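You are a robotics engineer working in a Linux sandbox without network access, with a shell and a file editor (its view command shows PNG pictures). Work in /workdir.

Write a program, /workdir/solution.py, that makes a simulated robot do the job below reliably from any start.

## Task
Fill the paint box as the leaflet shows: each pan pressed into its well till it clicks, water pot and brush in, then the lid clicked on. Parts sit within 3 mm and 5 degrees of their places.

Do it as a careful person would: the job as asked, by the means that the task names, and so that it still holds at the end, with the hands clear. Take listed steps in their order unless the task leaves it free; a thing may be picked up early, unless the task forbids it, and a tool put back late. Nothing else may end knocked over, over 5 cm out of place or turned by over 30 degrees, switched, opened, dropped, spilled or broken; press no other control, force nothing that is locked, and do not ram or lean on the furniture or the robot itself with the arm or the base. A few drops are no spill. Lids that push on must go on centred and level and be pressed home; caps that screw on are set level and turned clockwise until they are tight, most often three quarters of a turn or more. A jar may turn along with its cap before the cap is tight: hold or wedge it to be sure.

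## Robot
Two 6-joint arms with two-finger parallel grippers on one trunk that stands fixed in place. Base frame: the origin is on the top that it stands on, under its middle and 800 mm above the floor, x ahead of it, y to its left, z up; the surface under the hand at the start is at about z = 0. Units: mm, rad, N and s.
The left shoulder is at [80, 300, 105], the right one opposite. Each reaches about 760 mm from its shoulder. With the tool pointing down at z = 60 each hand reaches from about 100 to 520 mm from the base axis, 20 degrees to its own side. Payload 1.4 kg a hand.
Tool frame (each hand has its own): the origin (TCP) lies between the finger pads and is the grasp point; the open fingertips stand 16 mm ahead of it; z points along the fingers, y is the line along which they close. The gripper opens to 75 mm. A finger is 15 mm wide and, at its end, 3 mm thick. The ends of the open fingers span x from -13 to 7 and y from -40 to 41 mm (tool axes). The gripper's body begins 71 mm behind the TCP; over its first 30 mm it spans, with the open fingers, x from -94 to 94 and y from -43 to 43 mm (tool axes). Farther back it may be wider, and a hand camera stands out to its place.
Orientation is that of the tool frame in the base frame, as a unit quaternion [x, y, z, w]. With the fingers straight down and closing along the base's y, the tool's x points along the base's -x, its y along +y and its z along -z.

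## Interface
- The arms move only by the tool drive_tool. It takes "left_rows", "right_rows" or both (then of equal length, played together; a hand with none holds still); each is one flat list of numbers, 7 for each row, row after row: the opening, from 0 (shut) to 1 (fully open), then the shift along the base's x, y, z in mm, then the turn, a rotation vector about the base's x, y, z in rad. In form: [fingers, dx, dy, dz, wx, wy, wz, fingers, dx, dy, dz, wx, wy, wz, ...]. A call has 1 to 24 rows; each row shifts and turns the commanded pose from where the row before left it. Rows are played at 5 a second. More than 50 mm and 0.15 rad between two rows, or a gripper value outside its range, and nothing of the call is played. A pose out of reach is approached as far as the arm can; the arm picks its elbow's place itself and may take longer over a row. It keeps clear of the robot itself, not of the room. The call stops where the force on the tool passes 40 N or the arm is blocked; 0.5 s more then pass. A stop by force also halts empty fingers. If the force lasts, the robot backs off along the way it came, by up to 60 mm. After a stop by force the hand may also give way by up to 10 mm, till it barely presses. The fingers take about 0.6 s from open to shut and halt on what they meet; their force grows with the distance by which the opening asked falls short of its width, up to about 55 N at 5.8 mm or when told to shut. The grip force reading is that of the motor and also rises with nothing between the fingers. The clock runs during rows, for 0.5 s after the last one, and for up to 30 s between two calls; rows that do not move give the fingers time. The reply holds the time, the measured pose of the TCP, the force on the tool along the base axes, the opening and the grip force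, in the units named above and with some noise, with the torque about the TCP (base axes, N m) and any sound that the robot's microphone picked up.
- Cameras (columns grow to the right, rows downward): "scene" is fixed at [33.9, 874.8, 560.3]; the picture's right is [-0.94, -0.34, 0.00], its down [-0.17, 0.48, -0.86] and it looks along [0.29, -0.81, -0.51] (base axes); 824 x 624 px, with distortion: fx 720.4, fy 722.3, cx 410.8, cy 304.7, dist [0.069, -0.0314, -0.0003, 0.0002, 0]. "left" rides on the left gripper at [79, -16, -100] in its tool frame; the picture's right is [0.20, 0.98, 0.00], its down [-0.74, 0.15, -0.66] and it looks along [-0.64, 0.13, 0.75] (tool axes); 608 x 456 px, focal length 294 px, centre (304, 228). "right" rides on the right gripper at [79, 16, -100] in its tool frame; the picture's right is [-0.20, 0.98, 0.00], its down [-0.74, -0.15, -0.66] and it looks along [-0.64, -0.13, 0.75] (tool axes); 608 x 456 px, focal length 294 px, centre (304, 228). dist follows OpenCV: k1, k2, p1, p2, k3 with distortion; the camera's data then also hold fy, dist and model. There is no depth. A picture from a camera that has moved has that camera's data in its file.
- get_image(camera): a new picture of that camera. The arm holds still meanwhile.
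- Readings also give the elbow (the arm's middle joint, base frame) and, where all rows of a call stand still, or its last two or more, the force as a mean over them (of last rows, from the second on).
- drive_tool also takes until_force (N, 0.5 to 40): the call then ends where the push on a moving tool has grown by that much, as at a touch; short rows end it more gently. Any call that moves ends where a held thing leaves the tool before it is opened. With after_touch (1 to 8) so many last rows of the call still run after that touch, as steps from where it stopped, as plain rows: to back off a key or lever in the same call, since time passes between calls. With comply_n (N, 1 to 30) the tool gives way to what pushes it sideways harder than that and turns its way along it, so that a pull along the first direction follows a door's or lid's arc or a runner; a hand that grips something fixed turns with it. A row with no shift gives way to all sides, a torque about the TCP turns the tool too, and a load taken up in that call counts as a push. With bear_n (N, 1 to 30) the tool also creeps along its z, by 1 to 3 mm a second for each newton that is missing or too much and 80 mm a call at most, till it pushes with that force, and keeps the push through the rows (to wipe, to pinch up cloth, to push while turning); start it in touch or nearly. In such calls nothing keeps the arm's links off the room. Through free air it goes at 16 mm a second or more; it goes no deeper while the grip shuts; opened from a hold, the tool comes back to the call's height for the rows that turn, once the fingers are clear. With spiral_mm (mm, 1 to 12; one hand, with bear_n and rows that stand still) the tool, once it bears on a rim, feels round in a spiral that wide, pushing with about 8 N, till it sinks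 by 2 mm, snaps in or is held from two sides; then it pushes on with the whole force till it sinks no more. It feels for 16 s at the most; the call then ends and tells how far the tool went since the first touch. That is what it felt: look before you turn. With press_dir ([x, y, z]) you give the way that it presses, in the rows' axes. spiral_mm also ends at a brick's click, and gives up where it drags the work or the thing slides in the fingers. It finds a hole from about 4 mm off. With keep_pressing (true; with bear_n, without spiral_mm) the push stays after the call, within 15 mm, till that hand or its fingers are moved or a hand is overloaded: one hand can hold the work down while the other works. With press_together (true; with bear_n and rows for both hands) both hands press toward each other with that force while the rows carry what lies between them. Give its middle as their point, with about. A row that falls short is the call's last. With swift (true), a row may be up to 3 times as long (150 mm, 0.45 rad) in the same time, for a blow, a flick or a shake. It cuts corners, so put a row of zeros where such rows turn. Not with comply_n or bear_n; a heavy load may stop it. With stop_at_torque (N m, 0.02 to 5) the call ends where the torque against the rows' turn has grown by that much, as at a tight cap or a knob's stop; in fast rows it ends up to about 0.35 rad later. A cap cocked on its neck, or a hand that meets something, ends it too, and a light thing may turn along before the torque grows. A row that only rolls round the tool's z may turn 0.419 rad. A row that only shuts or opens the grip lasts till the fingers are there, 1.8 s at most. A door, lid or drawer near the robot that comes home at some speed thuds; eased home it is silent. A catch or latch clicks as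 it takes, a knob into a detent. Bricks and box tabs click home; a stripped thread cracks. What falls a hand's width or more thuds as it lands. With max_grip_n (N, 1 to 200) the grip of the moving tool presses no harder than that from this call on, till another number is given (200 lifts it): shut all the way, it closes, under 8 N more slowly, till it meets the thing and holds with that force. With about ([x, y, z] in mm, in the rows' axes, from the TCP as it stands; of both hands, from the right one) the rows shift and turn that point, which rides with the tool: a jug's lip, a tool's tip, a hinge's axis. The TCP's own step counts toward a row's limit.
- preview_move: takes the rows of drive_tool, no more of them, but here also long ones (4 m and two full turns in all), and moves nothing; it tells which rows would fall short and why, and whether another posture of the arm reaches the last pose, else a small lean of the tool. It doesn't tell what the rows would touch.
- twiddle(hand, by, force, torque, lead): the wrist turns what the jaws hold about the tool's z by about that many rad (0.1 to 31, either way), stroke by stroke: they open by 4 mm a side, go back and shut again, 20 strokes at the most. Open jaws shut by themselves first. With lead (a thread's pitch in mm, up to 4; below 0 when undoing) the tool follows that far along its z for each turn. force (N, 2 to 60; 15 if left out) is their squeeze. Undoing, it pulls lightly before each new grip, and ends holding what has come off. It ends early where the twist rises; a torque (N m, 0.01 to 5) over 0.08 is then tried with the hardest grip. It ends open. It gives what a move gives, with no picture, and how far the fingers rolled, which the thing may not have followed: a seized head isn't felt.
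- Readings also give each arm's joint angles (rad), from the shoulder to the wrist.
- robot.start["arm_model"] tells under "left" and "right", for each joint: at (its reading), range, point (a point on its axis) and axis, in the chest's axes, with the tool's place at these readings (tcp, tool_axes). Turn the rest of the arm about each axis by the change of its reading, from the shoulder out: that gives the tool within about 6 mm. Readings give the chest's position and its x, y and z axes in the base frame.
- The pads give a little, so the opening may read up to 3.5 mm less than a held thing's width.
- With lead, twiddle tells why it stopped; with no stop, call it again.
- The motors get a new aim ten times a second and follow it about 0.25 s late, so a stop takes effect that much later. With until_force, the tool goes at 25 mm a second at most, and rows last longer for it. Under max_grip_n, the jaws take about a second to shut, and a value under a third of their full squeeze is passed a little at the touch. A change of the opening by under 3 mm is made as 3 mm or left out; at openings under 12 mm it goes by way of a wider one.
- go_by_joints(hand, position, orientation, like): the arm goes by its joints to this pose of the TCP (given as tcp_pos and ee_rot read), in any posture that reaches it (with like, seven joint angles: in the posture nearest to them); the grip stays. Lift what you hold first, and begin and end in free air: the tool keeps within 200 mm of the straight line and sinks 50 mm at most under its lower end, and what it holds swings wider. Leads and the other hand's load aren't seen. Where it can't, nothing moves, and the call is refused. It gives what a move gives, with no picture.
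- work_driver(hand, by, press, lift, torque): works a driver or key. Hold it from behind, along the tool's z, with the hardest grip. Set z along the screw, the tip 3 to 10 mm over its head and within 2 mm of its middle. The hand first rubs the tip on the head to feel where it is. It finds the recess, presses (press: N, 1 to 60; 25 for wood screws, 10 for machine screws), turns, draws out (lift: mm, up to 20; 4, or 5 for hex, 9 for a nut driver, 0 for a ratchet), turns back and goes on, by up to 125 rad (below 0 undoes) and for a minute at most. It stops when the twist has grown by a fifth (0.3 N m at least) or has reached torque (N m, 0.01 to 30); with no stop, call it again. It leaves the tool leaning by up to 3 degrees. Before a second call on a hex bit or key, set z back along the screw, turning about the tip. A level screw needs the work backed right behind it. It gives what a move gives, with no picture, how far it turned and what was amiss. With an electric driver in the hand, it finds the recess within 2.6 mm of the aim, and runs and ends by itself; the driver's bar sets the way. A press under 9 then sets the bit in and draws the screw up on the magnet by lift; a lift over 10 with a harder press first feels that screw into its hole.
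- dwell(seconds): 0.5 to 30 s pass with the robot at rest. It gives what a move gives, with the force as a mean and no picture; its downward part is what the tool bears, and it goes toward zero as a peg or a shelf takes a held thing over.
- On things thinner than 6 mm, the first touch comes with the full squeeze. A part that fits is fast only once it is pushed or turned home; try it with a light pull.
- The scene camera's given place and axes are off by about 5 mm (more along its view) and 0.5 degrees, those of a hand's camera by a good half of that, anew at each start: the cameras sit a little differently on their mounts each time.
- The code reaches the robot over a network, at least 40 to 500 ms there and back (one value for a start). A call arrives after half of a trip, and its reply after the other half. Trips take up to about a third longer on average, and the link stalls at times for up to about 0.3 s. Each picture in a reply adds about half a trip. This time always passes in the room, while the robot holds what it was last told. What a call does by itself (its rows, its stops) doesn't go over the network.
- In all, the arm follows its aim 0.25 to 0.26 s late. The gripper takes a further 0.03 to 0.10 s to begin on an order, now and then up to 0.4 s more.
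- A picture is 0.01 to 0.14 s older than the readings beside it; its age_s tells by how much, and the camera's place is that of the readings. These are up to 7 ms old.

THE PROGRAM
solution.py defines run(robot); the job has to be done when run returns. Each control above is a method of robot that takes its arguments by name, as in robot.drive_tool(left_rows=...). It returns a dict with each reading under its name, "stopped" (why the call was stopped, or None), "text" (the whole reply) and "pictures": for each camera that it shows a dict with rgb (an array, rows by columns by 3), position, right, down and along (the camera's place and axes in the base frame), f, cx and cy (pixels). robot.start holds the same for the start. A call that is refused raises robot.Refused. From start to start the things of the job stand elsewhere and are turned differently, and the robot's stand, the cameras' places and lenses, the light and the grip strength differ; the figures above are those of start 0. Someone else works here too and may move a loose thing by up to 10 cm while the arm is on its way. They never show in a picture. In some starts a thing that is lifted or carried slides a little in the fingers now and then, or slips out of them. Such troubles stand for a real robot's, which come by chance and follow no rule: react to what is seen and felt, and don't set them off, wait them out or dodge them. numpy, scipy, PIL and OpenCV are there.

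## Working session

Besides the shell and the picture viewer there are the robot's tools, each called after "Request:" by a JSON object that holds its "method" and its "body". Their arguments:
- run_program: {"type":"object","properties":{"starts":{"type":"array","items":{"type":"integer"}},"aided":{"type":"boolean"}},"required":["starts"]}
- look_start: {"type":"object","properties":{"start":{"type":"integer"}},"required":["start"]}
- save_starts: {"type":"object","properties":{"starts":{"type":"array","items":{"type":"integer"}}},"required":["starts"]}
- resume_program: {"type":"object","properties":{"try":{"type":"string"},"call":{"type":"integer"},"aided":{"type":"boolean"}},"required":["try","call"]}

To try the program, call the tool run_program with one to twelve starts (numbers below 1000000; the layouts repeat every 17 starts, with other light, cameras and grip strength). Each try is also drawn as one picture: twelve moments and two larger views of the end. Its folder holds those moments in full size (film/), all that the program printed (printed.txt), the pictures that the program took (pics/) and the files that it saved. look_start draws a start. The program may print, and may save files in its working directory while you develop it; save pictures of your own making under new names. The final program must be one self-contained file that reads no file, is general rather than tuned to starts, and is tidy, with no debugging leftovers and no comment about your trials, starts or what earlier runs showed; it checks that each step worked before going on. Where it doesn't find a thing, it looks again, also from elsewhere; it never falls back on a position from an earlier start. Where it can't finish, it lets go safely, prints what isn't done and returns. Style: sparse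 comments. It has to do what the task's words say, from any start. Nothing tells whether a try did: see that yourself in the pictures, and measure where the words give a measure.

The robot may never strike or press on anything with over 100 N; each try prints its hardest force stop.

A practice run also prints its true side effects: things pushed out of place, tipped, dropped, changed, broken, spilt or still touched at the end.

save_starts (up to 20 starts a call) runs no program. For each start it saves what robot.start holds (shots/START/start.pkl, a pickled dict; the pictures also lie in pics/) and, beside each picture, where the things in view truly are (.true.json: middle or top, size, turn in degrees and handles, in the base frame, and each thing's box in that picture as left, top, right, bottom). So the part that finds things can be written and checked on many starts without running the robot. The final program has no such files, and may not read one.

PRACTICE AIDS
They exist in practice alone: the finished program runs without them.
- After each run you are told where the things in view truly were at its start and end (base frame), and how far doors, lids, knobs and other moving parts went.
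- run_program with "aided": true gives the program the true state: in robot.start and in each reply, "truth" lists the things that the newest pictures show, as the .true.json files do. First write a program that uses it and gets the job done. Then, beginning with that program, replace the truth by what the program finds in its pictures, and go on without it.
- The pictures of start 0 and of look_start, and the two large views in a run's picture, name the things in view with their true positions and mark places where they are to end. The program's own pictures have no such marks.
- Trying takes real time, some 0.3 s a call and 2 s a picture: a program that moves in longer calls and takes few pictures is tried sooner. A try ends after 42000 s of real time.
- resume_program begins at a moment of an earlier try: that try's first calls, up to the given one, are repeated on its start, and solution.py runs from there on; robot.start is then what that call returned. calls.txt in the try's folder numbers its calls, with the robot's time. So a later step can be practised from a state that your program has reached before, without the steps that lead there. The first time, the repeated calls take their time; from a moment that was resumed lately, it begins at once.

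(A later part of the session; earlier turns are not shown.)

```bash
cd /workdir && wc -l src/*.py && cat mk.sh && cat ed.py && cat src/a_base.py src/b_arm.py
```

```text
  130 src/a_base.py
  263 src/b_arm.py
  133 src/c_view.py
  196 src/d_box.py
  376 src/e_things.py
  267 src/f_bench.py
  377 src/g_job.py
 1742 total
#!/bin/bash
cd /workdir
if [ "$1" = final ]; then cat src/*.py > solution.py; else cat src/*.py devhooks.py $1 > solution.py; fi
python -m py_compile solution.py
def sub(f,*pairs):
    f='/workdir/src/'+{'a':'a_base','b':'b_arm','c':'c_view','d':'d_box','e':'e_things','f':'f_bench','g':'g_job'}[f]+'.py'
    s=open(f).read()
    for a,b in pairs:
        assert a in s,(f,a)
        s=s.replace(a,b)
    open(f,'w').write(s)
def between(f,a,b,new):
    f='/workdir/src/'+{'a':'a_base','b':'b_arm','c':'c_view','d':'d_box','e':'e_things','f':'f_bench','g':'g_job'}[f]+'.py'
    s=open(f).read();i=s.index(a);j=s.index(b,i+1) if b else len(s)
    open(f,'w').write(s[:i]+new+s[j:])
"""Fills the paint box: eight pans, the water pot, the brush and the lid. Units: mm, rad, N."""
import collections
import contextlib
import itertools
import re

import cv2
import numpy as np
from scipy.spatial.transform import Rotation

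EX, EY, EZ = np.eye(3)


class Trouble(Exception):
    """A step did not work."""


class Lost(Trouble):
    """A search has turned up nothing."""


def pose(p=(0, 0, 0), R=None):
    T = np.eye(4)
    T[:3, 3] = p
    if R is not None:
        T[:3, :3] = R
    return T


def spin(w):
    return Rotation.from_rotvec(w).as_matrix()


def turn(axis, degrees):
    return pose(R=spin(np.asarray(axis, float) * np.radians(degrees)))


def rotvec(R):
    return Rotation.from_matrix(R).as_rotvec()


def turns(axis, degrees):
    return np.array([turn(axis, a) for a in degrees])


def products(A, B):
    return (np.asarray(A)[:, None] @ np.asarray(B)[None]).reshape(-1, 4, 4)


def inv(T):
    return pose(-T[:3, :3].T @ T[:3, 3], T[:3, :3].T)


def apply(T, P):
    return np.asarray(P, float) @ T[:3, :3].T + T[:3, 3]


def apply_all(poses, P):
    return np.asarray(P, float) @ poses[..., :3, :3].swapaxes(-1, -2) + poses[..., None, :3, 3]


def offset(A, B):
    """Shift and turn, in world axes, that take pose A to pose B."""
    return np.r_[B[:3, 3] - A[:3, 3], rotvec(B[:3, :3] @ A[:3, :3].T)]


def nudged(T, d):
    return pose(T[:3, 3] + d[:3], spin(d[3:]) @ T[:3, :3])


def raised(T, dz):
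    return pose((0, 0, dz)) @ T


def drawn_back(T, d):
    return T @ pose((0, 0, -d))


def apart(A, B):
    """How far two poses differ, in mm and degrees."""
    d = offset(A, B)
    return np.array([norm(d[:3]), np.degrees(norm(d[3:]))])


def norm(v):
    return np.linalg.norm(v, axis=-1)


def unit(v):
    return v / np.maximum(norm(v), 1e-9)[..., None]


def heading(T):
    return np.degrees(np.arctan2(T[1, 0], T[0, 0]))


def lean(T):
    return np.degrees(np.arccos(np.clip(T[..., 2, 2], -1, 1)))


def flat(p, degrees):
    return pose(p) @ turn(EZ, degrees)


def ramp(x, low, high):
    return np.clip((x - low) / (high - low), 0, 1)


def corners(low, high):
    return np.array(list(itertools.product(*zip(low, high))), float)


def ring(radius, z, n=24):
    a = np.arange(n) * 2 * np.pi / n
    return np.c_[radius * np.cos(a), radius * np.sin(a), np.full(n, float(z))]


def box_distance(X, half):
    d = abs(X) - half
    return norm(np.maximum(d, 0)) + np.minimum(d.max(-1), 0)


DOWN = pose(R=np.diag([-1.0, 1, -1]))  # a tool that points down, its camera on the -x side


def picture_pose(picture):
    axes = np.array([picture["right"], picture["down"], picture["along"]], float).T
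    return pose(picture["position"], spin(rotvec(axes)))


FINGER = np.array([(8, 0, 14), (8, 2, 14), (-7, 0, 16), (-7, 2, 16), (8, 6, -7), (8, 0, -60), (8, 22, -60),
                   (-90, 0, -60), (-90, 10, -60)], float)  # corners, in the tool's frame with the jaws shut


def hand_points(gap, shut=None):
    """Points all over the fingers and the underside of the hand, and on the fingers' rear edges when they have shut."""
    P = []
    for z in (15, 9, 2, -6, -16, -28, -43, -60):
        rear, front = -7 - 1.1 * (15 - z), np.interp(z, (-60, -7, 15), (22, 6, 3))
        for s in np.linspace(0, 1, 3 + (15 - z) // 18):
            thick = front + s * (np.interp(z, (-60, 15), (10, 3)) - front)
            P += [(8 + s * (rear - 8), side * (gap / 2 + thick), z) for side in (1, -1)]
        P += [(rear, side * shut / 2, z) for side in (1, -1) if shut]
    P += itertools.product(np.linspace(-94, 94, 9), (-43, -15, 15, 43), [-71])
    return np.array(P + list(itertools.product([100], (-38, 0, 38), (-85, -115))), float)


class Arm:
    """One arm. Its poses are the best estimate of where the tool truly is, not the readings."""

    FRICTION = np.array([5.0, 16.5, 11.0, 9.5, 10.5, 9.5]) * 1e-3  # how far a joint trails its command
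    FINE = np.array([2.0, 2.5, 2.5, 2.5, 2.5, 4.0]) * 1e-3  # smaller moves are not tried
    STIFFNESS = np.array([80.0, 80.0, 80.0, 10.0, 10.0, 10.0])  # N m / rad
    LEVER = np.array([1, 1, 1, 200.0, 200.0, 200.0])

    def __init__(self, robot, side):
        self.robot, self.side = robot, side
        self.sign = 1 if side == "left" else -1
        model = robot.start["arm_model"][side]
        chest = pose(robot.start["chest position"], np.array(robot.start["chest axes"], float).T)
        self.used = [i for i, (low, high) in enumerate(model["range"]) if high > low]
        self.zero = np.array(model["at"])[self.used]
        self.low, self.high = np.array(model["range"])[self.used].T
        self.points = apply(chest, model["point"])[self.used]
        self.axes = unit(np.array(model["axis"])[self.used]) @ chest[:3, :3].T
        self.cross = np.array([np.cross(np.eye(3), a) for a in self.axes])
        self.home = chest @ pose(model["tcp"], spin(rotvec(np.array(model["tool_axes"]).T)))
        self.bias = np.zeros(6)
        self.grip = 1.0
        self.white = np.ones(3)
        self.load = self.width = self.origin = None  # the thing in the fingers, and where it lay
        self.hold = self.grasped = None  # its pose in the tool's frame: as last seen, and as it was taken
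        self.touched = None  # the thing that any click heard belongs to
        self.slack = 0.0  # degrees by which the load's pitch in the fingers may be off
        self.take(robot.start)
        self.command = self.q.copy()
        self.read_mount = inv(self.fk(self.q)) @ picture_pose(robot.start["pictures"][side])
        self.mount = self.read_mount.copy()

    def chain(self, q):
        """The tool's pose, and the joints' axes and places, for one set of joint angles or many."""
        a = np.asarray(q, float) - self.zero
        R, t = np.broadcast_to(np.eye(3), a.shape[:-1] + (3, 3)), np.zeros(a.shape[:-1] + (3,))
        axes, points = [], []
        for i, K in enumerate(self.cross):
            axes.append(R @ self.axes[i])
            points.append(R @ self.points[i] + t)
            angle = a[..., i, None, None]
            R = R @ (np.eye(3) + np.sin(angle) * K + (1 - np.cos(angle)) * (K @ K))
            t = points[-1] - R @ self.points[i]
        T = np.zeros(a.shape[:-1] + (4, 4))
        T[..., :3, :3], T[..., :3, 3], T[..., 3, 3] = R @ self.home[:3, :3], R @ self.home[:3, 3] + t, 1
        return T, np.stack(axes, -2), np.stack(points, -2)

    def fk(self, q):
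        return self.chain(q)[0]

    def jacobian(self, q):
        T, axes, points = self.chain(q)
        return T, np.swapaxes(np.concatenate([np.cross(axes, T[..., None, :3, 3] - points), axes], -1), -1, -2)

    def ik(self, T, q=None):
        """Joint angles for one pose or many, without regard to limits, and how far they miss."""
        shape, T = np.shape(T)[:-2], np.reshape(T, (-1, 4, 4))
        if q is None:
            d = T[:, :2, 3] - 45 * T[:, :2, 0] - 165 * T[:, :2, 2] - self.points[0, :2]
            bearing = np.arctan2(d[:, 1], d[:, 0])
            roll = np.arctan2(T[:, 0, 1], T[:, 1, 1]) + bearing
            q = np.zeros((len(T), 6)) + [0, 0.5, 1.5, 1.1, 1.57, 0]
            q[:, 0] = bearing * self.axes[0, 2]
            q[:, 5] = -((roll + np.pi) % (2 * np.pi) - np.pi) * np.sign(self.axes[5, 2])
        q, miss, todo = np.zeros((len(T), 6)) + q, np.zeros(len(T)), np.arange(len(T))
        for _ in range(20):
            now, J = self.jacobian(q[todo])
            e = np.c_[T[todo, :3, 3] - now[:, :3, 3], rotvec(T[todo, :3, :3] @ now[:, :3, :3].swapaxes(1, 2))] * self.LEVER
            miss[todo] = norm(e)
            J = J * self.LEVER[:, None]
            step = np.linalg.solve(J.swapaxes(1, 2) @ J + 60 * np.eye(6), J.swapaxes(1, 2) @ e[..., None])[..., 0]
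            q[todo] += step * np.minimum(1, 0.4 / np.maximum(abs(step).max(1, keepdims=True), 1e-9))
            todo = todo[miss[todo] > 0.1]
            if not len(todo):
                break
        return q.reshape(shape + (6,)), miss.reshape(shape)

    def solve(self, T, q=None):
        """Readings at which the tool truly has pose T, and their room (rad) to the joints' ends and the robot."""
        q, miss = self.ik(T, None if q is None else q + self.bias)
        q = q - self.bias
        room = np.minimum(q - self.low, self.high - q)
        room[..., 2] = np.minimum(room[..., 2], 0.5 * (q[..., 2] - 0.3))
        return q, np.where(miss < 0.5, np.minimum(room.min(-1), self.elbow_room(q) / 250), -1.0)

    def elbow_room(self, q):
        """How far the hand stays from the upper arm, the post in the middle of the stand and the other shoulder."""
        X = apply_all(self.fk(q), [(70, -20 * self.sign, -130), (0, 45, -60), (0, -45, -60), (-110, 40, -70), (-110, -40, -70)])
        others = norm(X[..., :2] - self.points[1, :2] * (1, -1)) - 50
        return np.min([self.from_upper_arm(q, X) - 70, norm(X[..., :2]) - 64, others], (0, -1))

    def from_upper_arm(self, q, X):
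        points = self.chain(q)[2]
        shoulder, upper = points[..., 1:2, :], points[..., 2:3, :] - points[..., 1:2, :]
        s = np.clip(((X - shoulder) * upper).sum(-1) / (upper ** 2).sum(-1), 0, 1)
        return norm(X - shoulder - s[..., None] * upper)

    def take(self, reply):
        s = self.side
        read = pose(reply[s + "_tcp_pos"], Rotation.from_quat(reply[s + "_ee_rot"]).as_matrix())
        self.q = self.ik(read, np.array(reply[s + "_joint angles"])[self.used])[0]
        self.gap, self.force = reply[s + "_finger_gap"], norm(reply[s + "_force"])
        self.listen(reply)

    def listen(self, reply):
        for sound in re.findall("snap|click|pop", "".join(re.findall("heard:.*", reply["text"]))) if self.touched else ():
            self.touched.clicked = sound != "pop"

    @property
    def tool(self):
        return self.fk(self.q + self.bias)

    def sync(self):
        """Makes the commanded pose known again; the hand has to be free."""
        self.command = np.clip(self.q, self.low + 0.03, self.high - 0.03)
        T, like = self.fk(self.command), np.zeros(7)
        like[self.used] = self.command
        with contextlib.suppress(self.robot.Refused):
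            self.take(self.robot.go_by_joints(hand=self.side, position=T[:3, 3].tolist(), like=like.tolist(),
                                              orientation=Rotation.from_matrix(T[:3, :3]).as_quat().tolist()))

    def send(self, commands, **options):
        """Plays joint commands, one a row."""
        commands = np.clip(commands, self.low + 0.004, self.high - 0.004)
        poses = self.fk(np.vstack([self.command, commands]))
        rows = []
        for A, B in zip(poses, poses[1:]):
            d = offset(A, B)
            n = int(max(norm(d[:3]) / 48, norm(d[3:]) / 0.145)) + 1
            rows += [[self.grip, *(d / n)]] * n
        for i in range(0, len(rows), 24):
            reply = self.robot.drive_tool(**{self.side + "_rows": np.ravel(rows[i:i + 24]).tolist()}, **options)
            self.take(reply)
            if reply["stopped"] or "out of reach" in reply["text"]:
                self.command = self.q.copy()
                raise Trouble(f"the {self.side} hand was stopped: {reply['stopped'] or 'out of reach'}")
        self.command = commands[-1]

    def follow(self, path, still=2, efforts=0.0):
        """Runs along readings, each command leading by what the joint's friction will hold back."""
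        lead, last, commands = self.command - self.q, self.q, []
        for q in path:
            way = np.sign(q - last)
            most = np.where(abs(q - self.q) < 0.015, 1.8, 1.0) * self.FRICTION
            moving = abs(q - last) > self.FINE
            lead = np.where(moving, way * np.clip(way * lead, self.FRICTION, most), np.clip(lead, -self.FRICTION, self.FRICTION))
            last = np.where(moving, q, last)
            commands.append(last + lead)
        commands = list(np.array(commands) + efforts)
        self.send(commands + commands[-1:] * still)

    def move(self, goal, step=30.0, still=2):
        """Goes straight to a pose."""
        d = offset(self.tool, goal)
        n = int(max(norm(d[:3]) / step, norm(d[3:]) / min(0.12, step / 150))) + 1
        path, room = self.solve(np.array([nudged(self.tool, d * (i + 1) / n) for i in range(n)]), self.q)
        if room.min() < -0.03:
            raise Trouble(f"the {self.side} hand cannot reach")
        self.follow(path, still)

    def rise(self, height):
        """Lifts the tool, leaning it outward where the reach ends."""
        q = self.at_height(self.q, self.tool[2, 3] + height)
        self.follow(np.linspace(self.q, q, int(height / 9) + 2)[1:])

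    def place(self, goal, step=8.0, within=1.2, tries=3):
        """Moves, then trims the readings until they are within so many mm."""
        for _ in range(tries):
            self.move(goal, step)
            d = offset(self.tool, goal)
            if norm(d[:3]) < within and norm(d[3:]) < 0.012 * within:
                break

    def outward(self, point):
        """A frame at the point with its x pointing away from the shoulder."""
        dx, dy = point[:2] - self.points[0, :2]
        return flat(point, np.degrees(np.arctan2(dy, dx)))

    def at_height(self, q, height):
        """Readings for the same pose no lower than a height, leant outward as far as the reach needs."""
        T = self.fk(q + self.bias)
        if T[2, 3] > height - 1:
            return q
        T = raised(T, height - T[2, 3])
        F = self.outward(T[:3, 3])
        options, room = self.solve(np.array([F @ turn(EY, -a) @ inv(F) @ T for a in range(0, 45, 3)]), q)
        return options[np.argmax(np.minimum(room, 0.04))]

    def route(self, goal, height):
        """Readings that lead up to a height, over and down to the readings given."""
        def between(a, b):
            n = int(max(norm(offset(self.fk(a), self.fk(b))[:3]) / 32, abs(b - a).max() / 0.13)) + 1
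            return list(np.linspace(a, b, n + 1)[1:])

        up, over = self.at_height(self.q, height), self.at_height(goal, height)
        way = [self.at_height(q, height - 5) for q in between(up, over)]
        return np.array(between(self.q, up) + [up] + way + [over] + between(over, goal))

    def glide(self, poses, forces, points):
        """Runs along poses, pushing with a force at a point in each."""
        path, room = self.solve(np.array(poses), self.q)
        if room.min() < -0.03:
            raise Trouble(f"the {self.side} hand cannot reach")
        self.follow(path, 2, np.array([self.effort(*each) for each in zip(path, forces, points)]))

    def effort(self, q, force, point):
        """The change of command that makes a blocked tool push with this force at this point."""
        T, J = self.jacobian(q + self.bias)
        return (J[:3] + np.cross(J[3:].T, point - T[:3, 3]).T).T @ force / 1000 / self.STIFFNESS

    def press(self, point, forces):
        """Pushes down ever harder until the thing it touches clicks, then eases off."""
        rest, push, last = self.command, self.effort(self.q, -EZ, point), 0
        for force in forces:
            if self.touched.clicked or self.force > 31:
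                break
            try:
                self.send([rest + push * f for f in ((last + force) / 2, force, force, force)])
            except Trouble:
                return
            last = force
        self.send([rest + push * f for f in np.linspace(last, 0, 5)[1:]])

    def fingers(self, gap, force=None):
        self.grip = float(np.clip(gap / 75, 0, 1))
        self.send([self.command] * (6 if force else 3), **({"max_grip_n": force} if force else {}))

    def look(self):
        reply = self.robot.get_image(camera=self.side)
        self.listen(reply)
        picture = reply["pictures"][self.side]
        self.q = self.ik(picture_pose(picture) @ inv(self.read_mount), self.q)[0]
        return self.view(picture, self.q, self.gap)

    def view(self, picture, q, gap):
        """The picture taken at these readings, with the hand itself marked as hiding the rest."""
        tool = self.fk(q + self.bias)
        view = View(picture, tool @ self.mount, self.white)
        view.arm, view.q, view.gap = self, q, gap
        for side in (1, -1):
            view.hide(apply(tool, (FINGER + [0, gap / 2, 0]) * [1, side, 1]), 3)
        view.hide(apply(tool, corners((-94, -60, -64), (2, 60, -75))), 3)
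        view.hide(np.vstack([ring(42, z) + self.points[0] * (1, 1, 0) for z in (0, 140)]))
        return view
```

```bash
cd /workdir && cat src/c_view.py src/d_box.py
```

```text
# hue and its spread, least saturation, range of brightness
PAINTS = {"yellow": (58, 11, 0.33, 0.1, 2), "orange": (21, 10.5, 0.38, 0.22, 2), "red": (0, 11, 0.42, 0.08, 2),
          "pink": (-28, 20, 0.12, 0.2, 2), "purple": (268, 21, 0.28, 0.06, 2), "blue": (229, 16, 0.38, 0.06, 2),
          "green": (118, 36, 0.28, 0.06, 2), "brown": (16, 11.5, 0.27, 0.05, 0.62), "teal": (178, 24, 0.33, -1, 2),
          "gold": (44, 10, 0.55, 0.2, 2), "knob": (23, 10.5, 0.36, 0.2, 2), "black": (0, 360, -1, -1, 0.2),
          "wood": (36, 14, 0.16, 0.12, 2)}


class View:
    """A picture with its camera's pose."""

    def __init__(self, picture, T, white=1.0):
        self.place(T)
        self.picture, self.maps = picture, {}
        self.rgb = cv2.GaussianBlur(np.asarray(picture["rgb"], np.float32), (0, 0), 0.7)
        self.hsv = cv2.cvtColor((self.rgb / white / 255).astype(np.float32), cv2.COLOR_RGB2HSV)
        self.hidden = np.zeros(self.rgb.shape[:2], np.uint8)
        self.f = np.array([picture["f"], picture.get("fy", picture["f"])])
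        self.centre = np.array([picture["cx"], picture["cy"]])
        self.k = np.asarray(picture["dist"])[:2] if picture.get("dist") is not None else np.zeros(2)

    def place(self, T):
        self.T, self.eye = T, T[:3, 3]

    def paint(self, name):
        """How far each pixel has this colour, from 0 to 1."""
        if name not in self.maps:
            h, s, v = cv2.split(self.hsv)
            if name == "white":
                share = ramp(-s, -0.3, -0.17) * ramp(v / cv2.blur(v, (61, 61)).clip(0.1, 0.6), 0.3, 1.3)
            else:
                hue, spread, saturation, dark, bright = PAINTS[name]
                share = (ramp(-abs((h - hue + 180) % 360 - 180), -1.25 * spread, -0.75 * spread)
                         * ramp(s - saturation, -0.06, 0.06) * ramp(v - dark, -0.04, 0.04) * ramp(bright - v, -0.06, 0.06))
            self.maps[name] = share.astype(np.float32)
        return self.maps[name]

    def hide(self, X, grow=2):
        """Marks what lies behind the hull of these points."""
        X = X[(X - self.eye) @ self.T[:3, 2] > 5]
        if len(X) > 2:
            hull = cv2.convexHull(np.round(np.clip(self.project(X), -3000, 3000) * 8).astype(np.int32))
            cv2.fillConvexPoly(self.hidden, hull, 1, shift=3)
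            cv2.polylines(self.hidden, [hull], True, 1, 2 * grow + 1, shift=3)

    def shows(self, uv, border=3):
        h, w = self.hidden.shape
        u, v = np.round(uv[..., 0]).astype(int), np.round(uv[..., 1]).astype(int)
        inside = (u >= border) & (v >= border) & (u < w - border) & (v < h - border)
        return inside & (self.hidden[np.clip(v, 0, h - 1), np.clip(u, 0, w - 1)] == 0)

    def project(self, P):
        X = (np.asarray(P, float) - self.T[:3, 3]) @ self.T[:3, :3]
        xy = X[..., :2] / np.maximum(X[..., 2:], 1.0)
        r2 = np.minimum((xy ** 2).sum(-1, keepdims=True), 1.5)
        return xy * (1 + self.k[0] * r2 + self.k[1] * r2 * r2) * self.f + self.centre

    def ray(self, uv):
        xy = seen = (np.asarray(uv, float) - self.centre) / self.f
        for _ in range(5):
            r2 = (xy ** 2).sum(-1, keepdims=True)
            xy = seen / (1 + self.k[0] * r2 + self.k[1] * r2 * r2)
        return unit(np.concatenate([xy, np.ones_like(xy[..., :1])], -1) @ self.T[:3, :3].T)

    def hit(self, uv, z):
        d = self.ray(uv)
        return self.T[:3, 3] + d * ((z - self.T[2, 3]) / np.minimum(d[..., 2:], -1e-3))

    def sample(self, image, P):
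        """The picture's values at a grid of points in space."""
        uv = self.project(P).astype(np.float32)
        return cv2.remap(image, uv[..., 0], uv[..., 1], cv2.INTER_LINEAR)

    def across(self, X, tangent, outward):
        """Picture places of edge points, and the directions across the edge."""
        uv = self.project(X)
        t = unit(self.project(X + 0.3 * tangent) - uv)
        n = np.c_[-t[:, 1], t[:, 0]]
        return uv, n * np.where(((self.project(X + 0.3 * outward) - uv) * n).sum(1) < 0, -1, 1)[:, None]


def depth_in(polygon, uv):
    """How far points lie inside a convex polygon."""
    hull = cv2.convexHull(polygon.astype(np.float32))[:, 0]
    t = unit(np.roll(hull, -1, 0) - hull)
    return (t[:, 0] * (uv[:, None, 1] - hull[:, 1]) - t[:, 1] * (uv[:, None, 0] - hull[:, 0])).min(1)


def profiles(image, uv, n, steps, smear=1.2):
    """The picture along lines across an edge, averaged along the edge."""
    t = np.c_[-n[:, 1], n[:, 0]]
    along = np.arange(-smear, smear + 0.01, 1.2)
    at = uv[:, None] + n[:, None] * steps[:, None] + (t * along[:, None, None])[:, :, None]
    at = at.reshape(-1, len(steps), 2).astype(np.float32)
    values = cv2.remap(image, at[..., 0], at[..., 1], cv2.INTER_LINEAR, borderMode=cv2.BORDER_REPLICATE)
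    return values.reshape(len(along), len(uv), *values.shape[1:]).mean(0)


def crest(g, k, climb=2):
    """The place of each row's peak next to index k, to a fraction of a step."""
    i = np.arange(len(k))
    k = np.clip(k, 1, g.shape[1] - 2)
    for _ in range(climb):
        k = np.clip(k + (g[i, k + 1] > g[i, k]) * 1 - (g[i, k - 1] > g[i, k]) * 1, 1, g.shape[1] - 2)
    a, b, c = g[i, k - 1], g[i, k], g[i, k + 1]
    return k + np.clip(0.5 * (a - c) / np.minimum(a - 2 * b + c, -1e-6), -0.6, 0.6)


class Prior:
    """What is known of a pose beforehand: spreads (mm, degrees) along the given axes."""

    def __init__(self, T, shift, degrees, axes=np.eye(3)):
        self.T = T
        self.W = np.kron(np.eye(2), axes.T) / np.r_[np.zeros(3) + shift, np.radians(np.zeros(3) + degrees)][:, None]

    def cost(self, T):
        return float(((self.W @ offset(self.T, T)) ** 2).sum())


def adjust(T, view, P, found, n, weight, prior, scale):
    """Moves a pose so that its edge points P fall on the edges found. Gives pose, misses and information."""
    for _ in range(4):
        X = apply(T, P)
        uv = view.project(X)
        r = ((uv - found) * n).sum(1)
        g = np.stack([((view.project(X + 0.01 * e) - uv) * n).sum(1) * 100 for e in np.eye(3)], 1)
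        J = np.c_[g, np.cross(X - T[:3, 3], g)]
        w = weight / (1 + (r / scale) ** 2) ** 2
        H = J.T @ (J * w[:, None]) + prior.W.T @ prior.W
        T = nudged(T, -np.linalg.solve(H, J.T @ (w * r) + prior.W.T @ prior.W @ offset(prior.T, T)))
    return T, ((view.project(apply(T, P)) - found) * n).sum(1), H


# The paint box, measured from the middle of its top; its x is short and points from the groove to the wells.
BOX_TOP, BOARD_TOP = 28.0, 9.0
BOX_HALF = np.array([59.4, 102.0])
WELLS = {colour: (x, 80.1 - 38 * i)
         for x, row in ((32.6, ("yellow", "orange", "red", "pink")), (-16.4, ("purple", "blue", "green", "brown")))
         for i, colour in enumerate(row)}
WELL_HALF, WELL_DEPTH = np.array([17.0, 11.5]), 6.0
POT_WELL, POT_WELL_RADIUS = (13.6, -74.9), 18.5
GROOVE, GROOVE_HALF = (-47.4, 0.1), np.array([6.6, 76.9])


def box_edges():
    """Points on the rims of the box's top, the way onto the white top from each, and whose rim it is."""
    rows = []

    def rectangle(name, middle, half, way):
        for axis, s in itertools.product((0, 1), (1, -1)):
            reach = half[1 - axis] - 1.8
            for t in np.linspace(-reach, reach, int(reach / 1.9) + 2):
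                p, n = np.r_[middle, 0.0], np.zeros(3)
                p[axis] += s * half[axis]
                p[1 - axis] += t
                n[axis] = s * way
                rows.append((p, n, name))

    for colour, middle in WELLS.items():
        rectangle(colour + " pan", middle, WELL_HALF, 1)
    rectangle("brush", GROOVE, GROOVE_HALF, 1)
    rectangle("rim", (0, 0), BOX_HALF, -1)
    rows += [(np.r_[POT_WELL, 0] + POT_WELL_RADIUS * n, n, "water pot") for n in ring(1, 0, 28)]
    return tuple(np.array(column) for column in zip(*rows))


BOX_P, BOX_N, BOX_OWNER = box_edges()


def plan_grid(half_x, half_y, cell):
    return np.stack(np.meshgrid(np.arange(-half_x, half_x + 0.01, cell), np.arange(-half_y, half_y + 0.01, cell),
                                [0.0], indexing="ij"), -1)[:, :, 0]


def box_drawing(degrees, scale, half, cell):
    """How bright the box looks from above, turned and scaled."""
    P = apply(turn(EZ, -degrees), plan_grid(*half, cell))[..., :2] / scale
    image = np.where((abs(P) < BOX_HALF).all(-1), 1.0, 0.35)
    for middle in WELLS.values():
        image[(abs(P - middle) < WELL_HALF).all(-1)] = 0.72
    image[(abs(P - GROOVE) < GROOVE_HALF).all(-1) | (norm(P - POT_WELL) < POT_WELL_RADIUS)] = 0.75
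    return image.astype(np.float32)


def detail(image, valid, width):
    valid = valid.astype(np.float32)
    mean = cv2.GaussianBlur(image * valid, (0, 0), width) / np.maximum(cv2.GaussianBlur(valid, (0, 0), width), 1e-3)
    return (image - mean) * valid


def match_box(view, T, spread, angles, scales=(1.0,), cell=1.5):
    """The level box pose within so many mm of T that agrees best with the picture."""
    half = (78, 120) if max(np.abs(angles)) < 15 else (135, 135)
    seen = view.sample(view.rgb.min(2), apply(T, plan_grid(half[0] + spread, half[1] + spread, cell)))
    seen = detail(seen, seen > 40, 9 / cell)
    best = (-np.inf,)
    for a, s in itertools.product(angles, scales):
        drawing = box_drawing(a, s, half, cell)
        _, value, _, at = cv2.minMaxLoc(cv2.matchTemplate(seen, detail(drawing, drawing > 0, 9 / cell), cv2.TM_CCORR))
        best = max(best, (value / s, a, s, at))
    _, a, s, at = best
    found = T @ flat((at[1] * cell - spread, at[0] * cell - spread, 0), a)
    return pose(view.eye + (found[:3, 3] - view.eye) / s, found[:3, :3])


def box_features(view, T, filled):
    """The edges that the picture should have against the box's white top: points, tangents and ways onto the white."""
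    eye = apply(inv(T), view.eye)
    shown = ~np.isin(BOX_OWNER, [thing.name for thing in filled])
    P, m, rim = BOX_P[shown], BOX_N[shown], BOX_OWNER[shown] == "rim"
    slant = ((eye - P) * m).sum(1) / eye[2]
    P[rim & (slant < 0.45)] -= 3 * m[rim & (slant < 0.45)] + 6 * EZ  # there the ledge for the lid shows beyond the top
    P[rim & (slant < -0.03), 2] = BOARD_TOP - BOX_TOP
    rows = [(P, np.cross(m, EZ), m)]
    for thing in filled:
        if thing.name.endswith("pan"):
            P, t, m = thing.parts[0].outline(view, T @ thing.seat, 7)
            rows.append((apply(thing.seat, P[P[:, 2] > 6]), *(v[P[:, 2] > 6] @ thing.seat[:3, :3].T for v in (t, m))))
    P, t, m = (np.concatenate(column) for column in zip(*rows))
    uv, free = view.project(apply(T, P)), np.ones(len(P), bool)
    for thing in filled:
        own = (P[:, 2] > 0) & (norm(P - thing.seat[:3, 3]) < 22)
        for part in thing.parts:
            free &= own | (depth_in(view.project(apply(T @ thing.seat, part.hull)), uv) < -3)
    free &= view.shows(uv, 4)
    return P[free], t[free], m[free]


def fit_box(view, T, filled=(), reaches=(7, 5, 3, 2, 2)):
    """Fits the box's edges. Gives the pose, the number and share of edge points that fit, and the information."""
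    grey = view.rgb.min(2)
    prior = Prior(T, 15, 4)
    for reach in reaches:
        P, t, m = box_features(view, T, filled)
        if len(P) < 30:
            return T, 0, 0.0, None
        uv, n = view.across(apply(T, P), t @ T[:3, :3].T, m @ T[:3, :3].T)
        steps = np.arange(-reach - 2, reach + 2.01, 0.5)
        p = profiles(grey, uv, n, steps)
        white = np.percentile(p.max(1), 60)
        slope = p[:, 3:-1] - p[:, 1:-3]
        score = ((np.minimum(slope, 0.12 * white) + 0.1 * slope) * (p[:, 4:] > np.where(P[:, 2:] < -9, 0.25, 0.7) * white)
                 * np.exp(-0.6 * (steps[2:-2] / reach) ** 2))
        found = uv + n * (steps[2] + 0.5 * crest(slope, score.argmax(1)))[:, None]
        ok = score.max(1) > 0.02 * white
        T, r, H = adjust(T, view, P, found, n, ok * np.where(P[:, 2] == 0, 2.0, 1.0), prior, max(0.25 * reach, 0.7))
    good = int((ok & (abs(r) < np.where(P[:, 2] == 0, 0.9, 1.4))).sum())
    return T, good, good / len(P), H


def search_box(view, filled=()):
    """Looks for the box anywhere in a picture. Gives the number of edge points that fit, and the pose."""
    middle = pose(view.hit(view.centre * (1, 0.7), BOX_TOP))
    rough = match_box(view, middle, 150, range(0, 360, 6), cell=3)
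    found = [fit_box(view, match_box(view, rough @ turn(EZ, a), 15, range(-4, 5, 4), (0.93, 1, 1.07)), filled) for a in (0, 180)]
    return max(((edges * (share > 0.6), T) for T, edges, share, _ in found), key=lambda pair: pair[0])


def box_white(views, box):
    """The colour cast of a camera, from the box's white top."""
    P = apply(box, plan_grid(56, 98, 2))
    colours = np.vstack([view.sample(view.rgb, P)[view.shows(view.project(P))] for view in views])
    colours = colours[(colours.min(1) > 110) & (colours.max(1) < 245)]
    return np.median(colours / colours.mean(1, keepdims=True), 0) if len(colours) > 50 else np.ones(3)


TIP = np.array([8.0, 38.5, 13.0])  # where the silhouette of an open finger peaks, in the tool's frame


def mount_from_tips(arm, views):
    """The camera's true place on the tool, from views with open fingers: only they are dark in all of them."""
    brightest = np.max([view.rgb.max(2) for view in views], 0)
    camera = View(views[0].picture, arm.read_mount)
    tips = TIP * [[1, -1, 1], [1, 1, 1]]
    peaks = []
    for u, v in np.round(camera.project(tips)).astype(int):
        patch = cv2.resize(brightest[v - 22:v + 36, u - 26:u + 27], None, fx=4, fy=4)
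        dark, light = np.percentile(patch[150:], 10), np.percentile(patch[:100], 40)
        labels = cv2.connectedComponents((patch < (dark + light) / 2).astype(np.uint8))[1]
        if light < dark + 50 or not labels[-1].any():
            return None
        rows, columns = np.nonzero(labels == np.bincount(labels[-1][labels[-1] > 0]).argmax())
        peaks.append([u - 26.4 + columns[rows < rows.min() + 6].mean() / 4, v - 22.5 + rows.min() / 4])
    d = camera.ray(np.array(peaks))
    t = np.linalg.lstsq(np.c_[d[0], -d[1]], tips[0] - tips[1], rcond=None)[0]
    error = camera.eye + t @ d / 2 - tips.mean(0)
    if norm(t[0] * d[0] - t[1] * d[1] - tips[0] + tips[1]) > 1.3 or norm(error) > 14:
        return None
    return pose(-error) @ arm.read_mount


class Calibration:
    """Kalman filter for both arms' joint offsets and the box's place, fed with sightings of the box."""

    def __init__(self, arms, box):
        self.arms, self.box = arms, box
        self.P = np.diag(np.r_[np.tile([0.025, 0.025, 0.025, 0.035, 0.025, 0.025], 2), 12, 12, 0.03] ** 2)

    def loosen(self):
        """The box has been touched and may have slid."""
        self.P[12:, 12:] += np.diag([2.0, 2.0, 0.015]) ** 2

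    def add(self, view, seen, information):
        """Takes in a sighting; gives the best estimate of the box's pose in the terms of this arm, as it stands."""
        arm = view.arm
        relative = inv(view.T) @ seen
        T, J = arm.jacobian(view.q + arm.bias)
        seen = T @ arm.mount @ relative
        J[:3] += np.cross(J[3:].T, seen[:3, 3] - T[:3, 3]).T
        first = 6 * self.arms.index(arm)
        H = np.zeros((6, 15))
        H[:, first:first + 6], H[[0, 1, 5], [12, 13, 14]] = J, -1
        blur = 6 * np.linalg.inv(information)
        noise = blur + 0.005 ** 2 * J @ J.T + np.diag([0.3] * 3 + [1e-5] * 3)
        miss = offset(seen, self.box)
        if miss @ np.linalg.solve(H @ self.P @ H.T + noise, miss) > 30:
            self.P[12:, 12:] += np.diag([30.0, 30.0, 0.2]) ** 2
        trust = np.linalg.inv(H @ self.P @ H.T + noise)
        relative = inv(T @ arm.mount) @ nudged(seen, blur @ trust @ miss)
        K = self.P @ H.T @ trust
        change = K @ miss
        self.P = (np.eye(15) - K @ H) @ self.P
        for i, each in enumerate(self.arms):
            each.bias = each.bias + change[6 * i:6 * i + 6]
        self.box = nudged(self.box, np.r_[change[12:14], 0, 0, 0, change[14]])
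        view.place(arm.fk(view.q + arm.bias) @ arm.mount)
        return view.T @ relative
```

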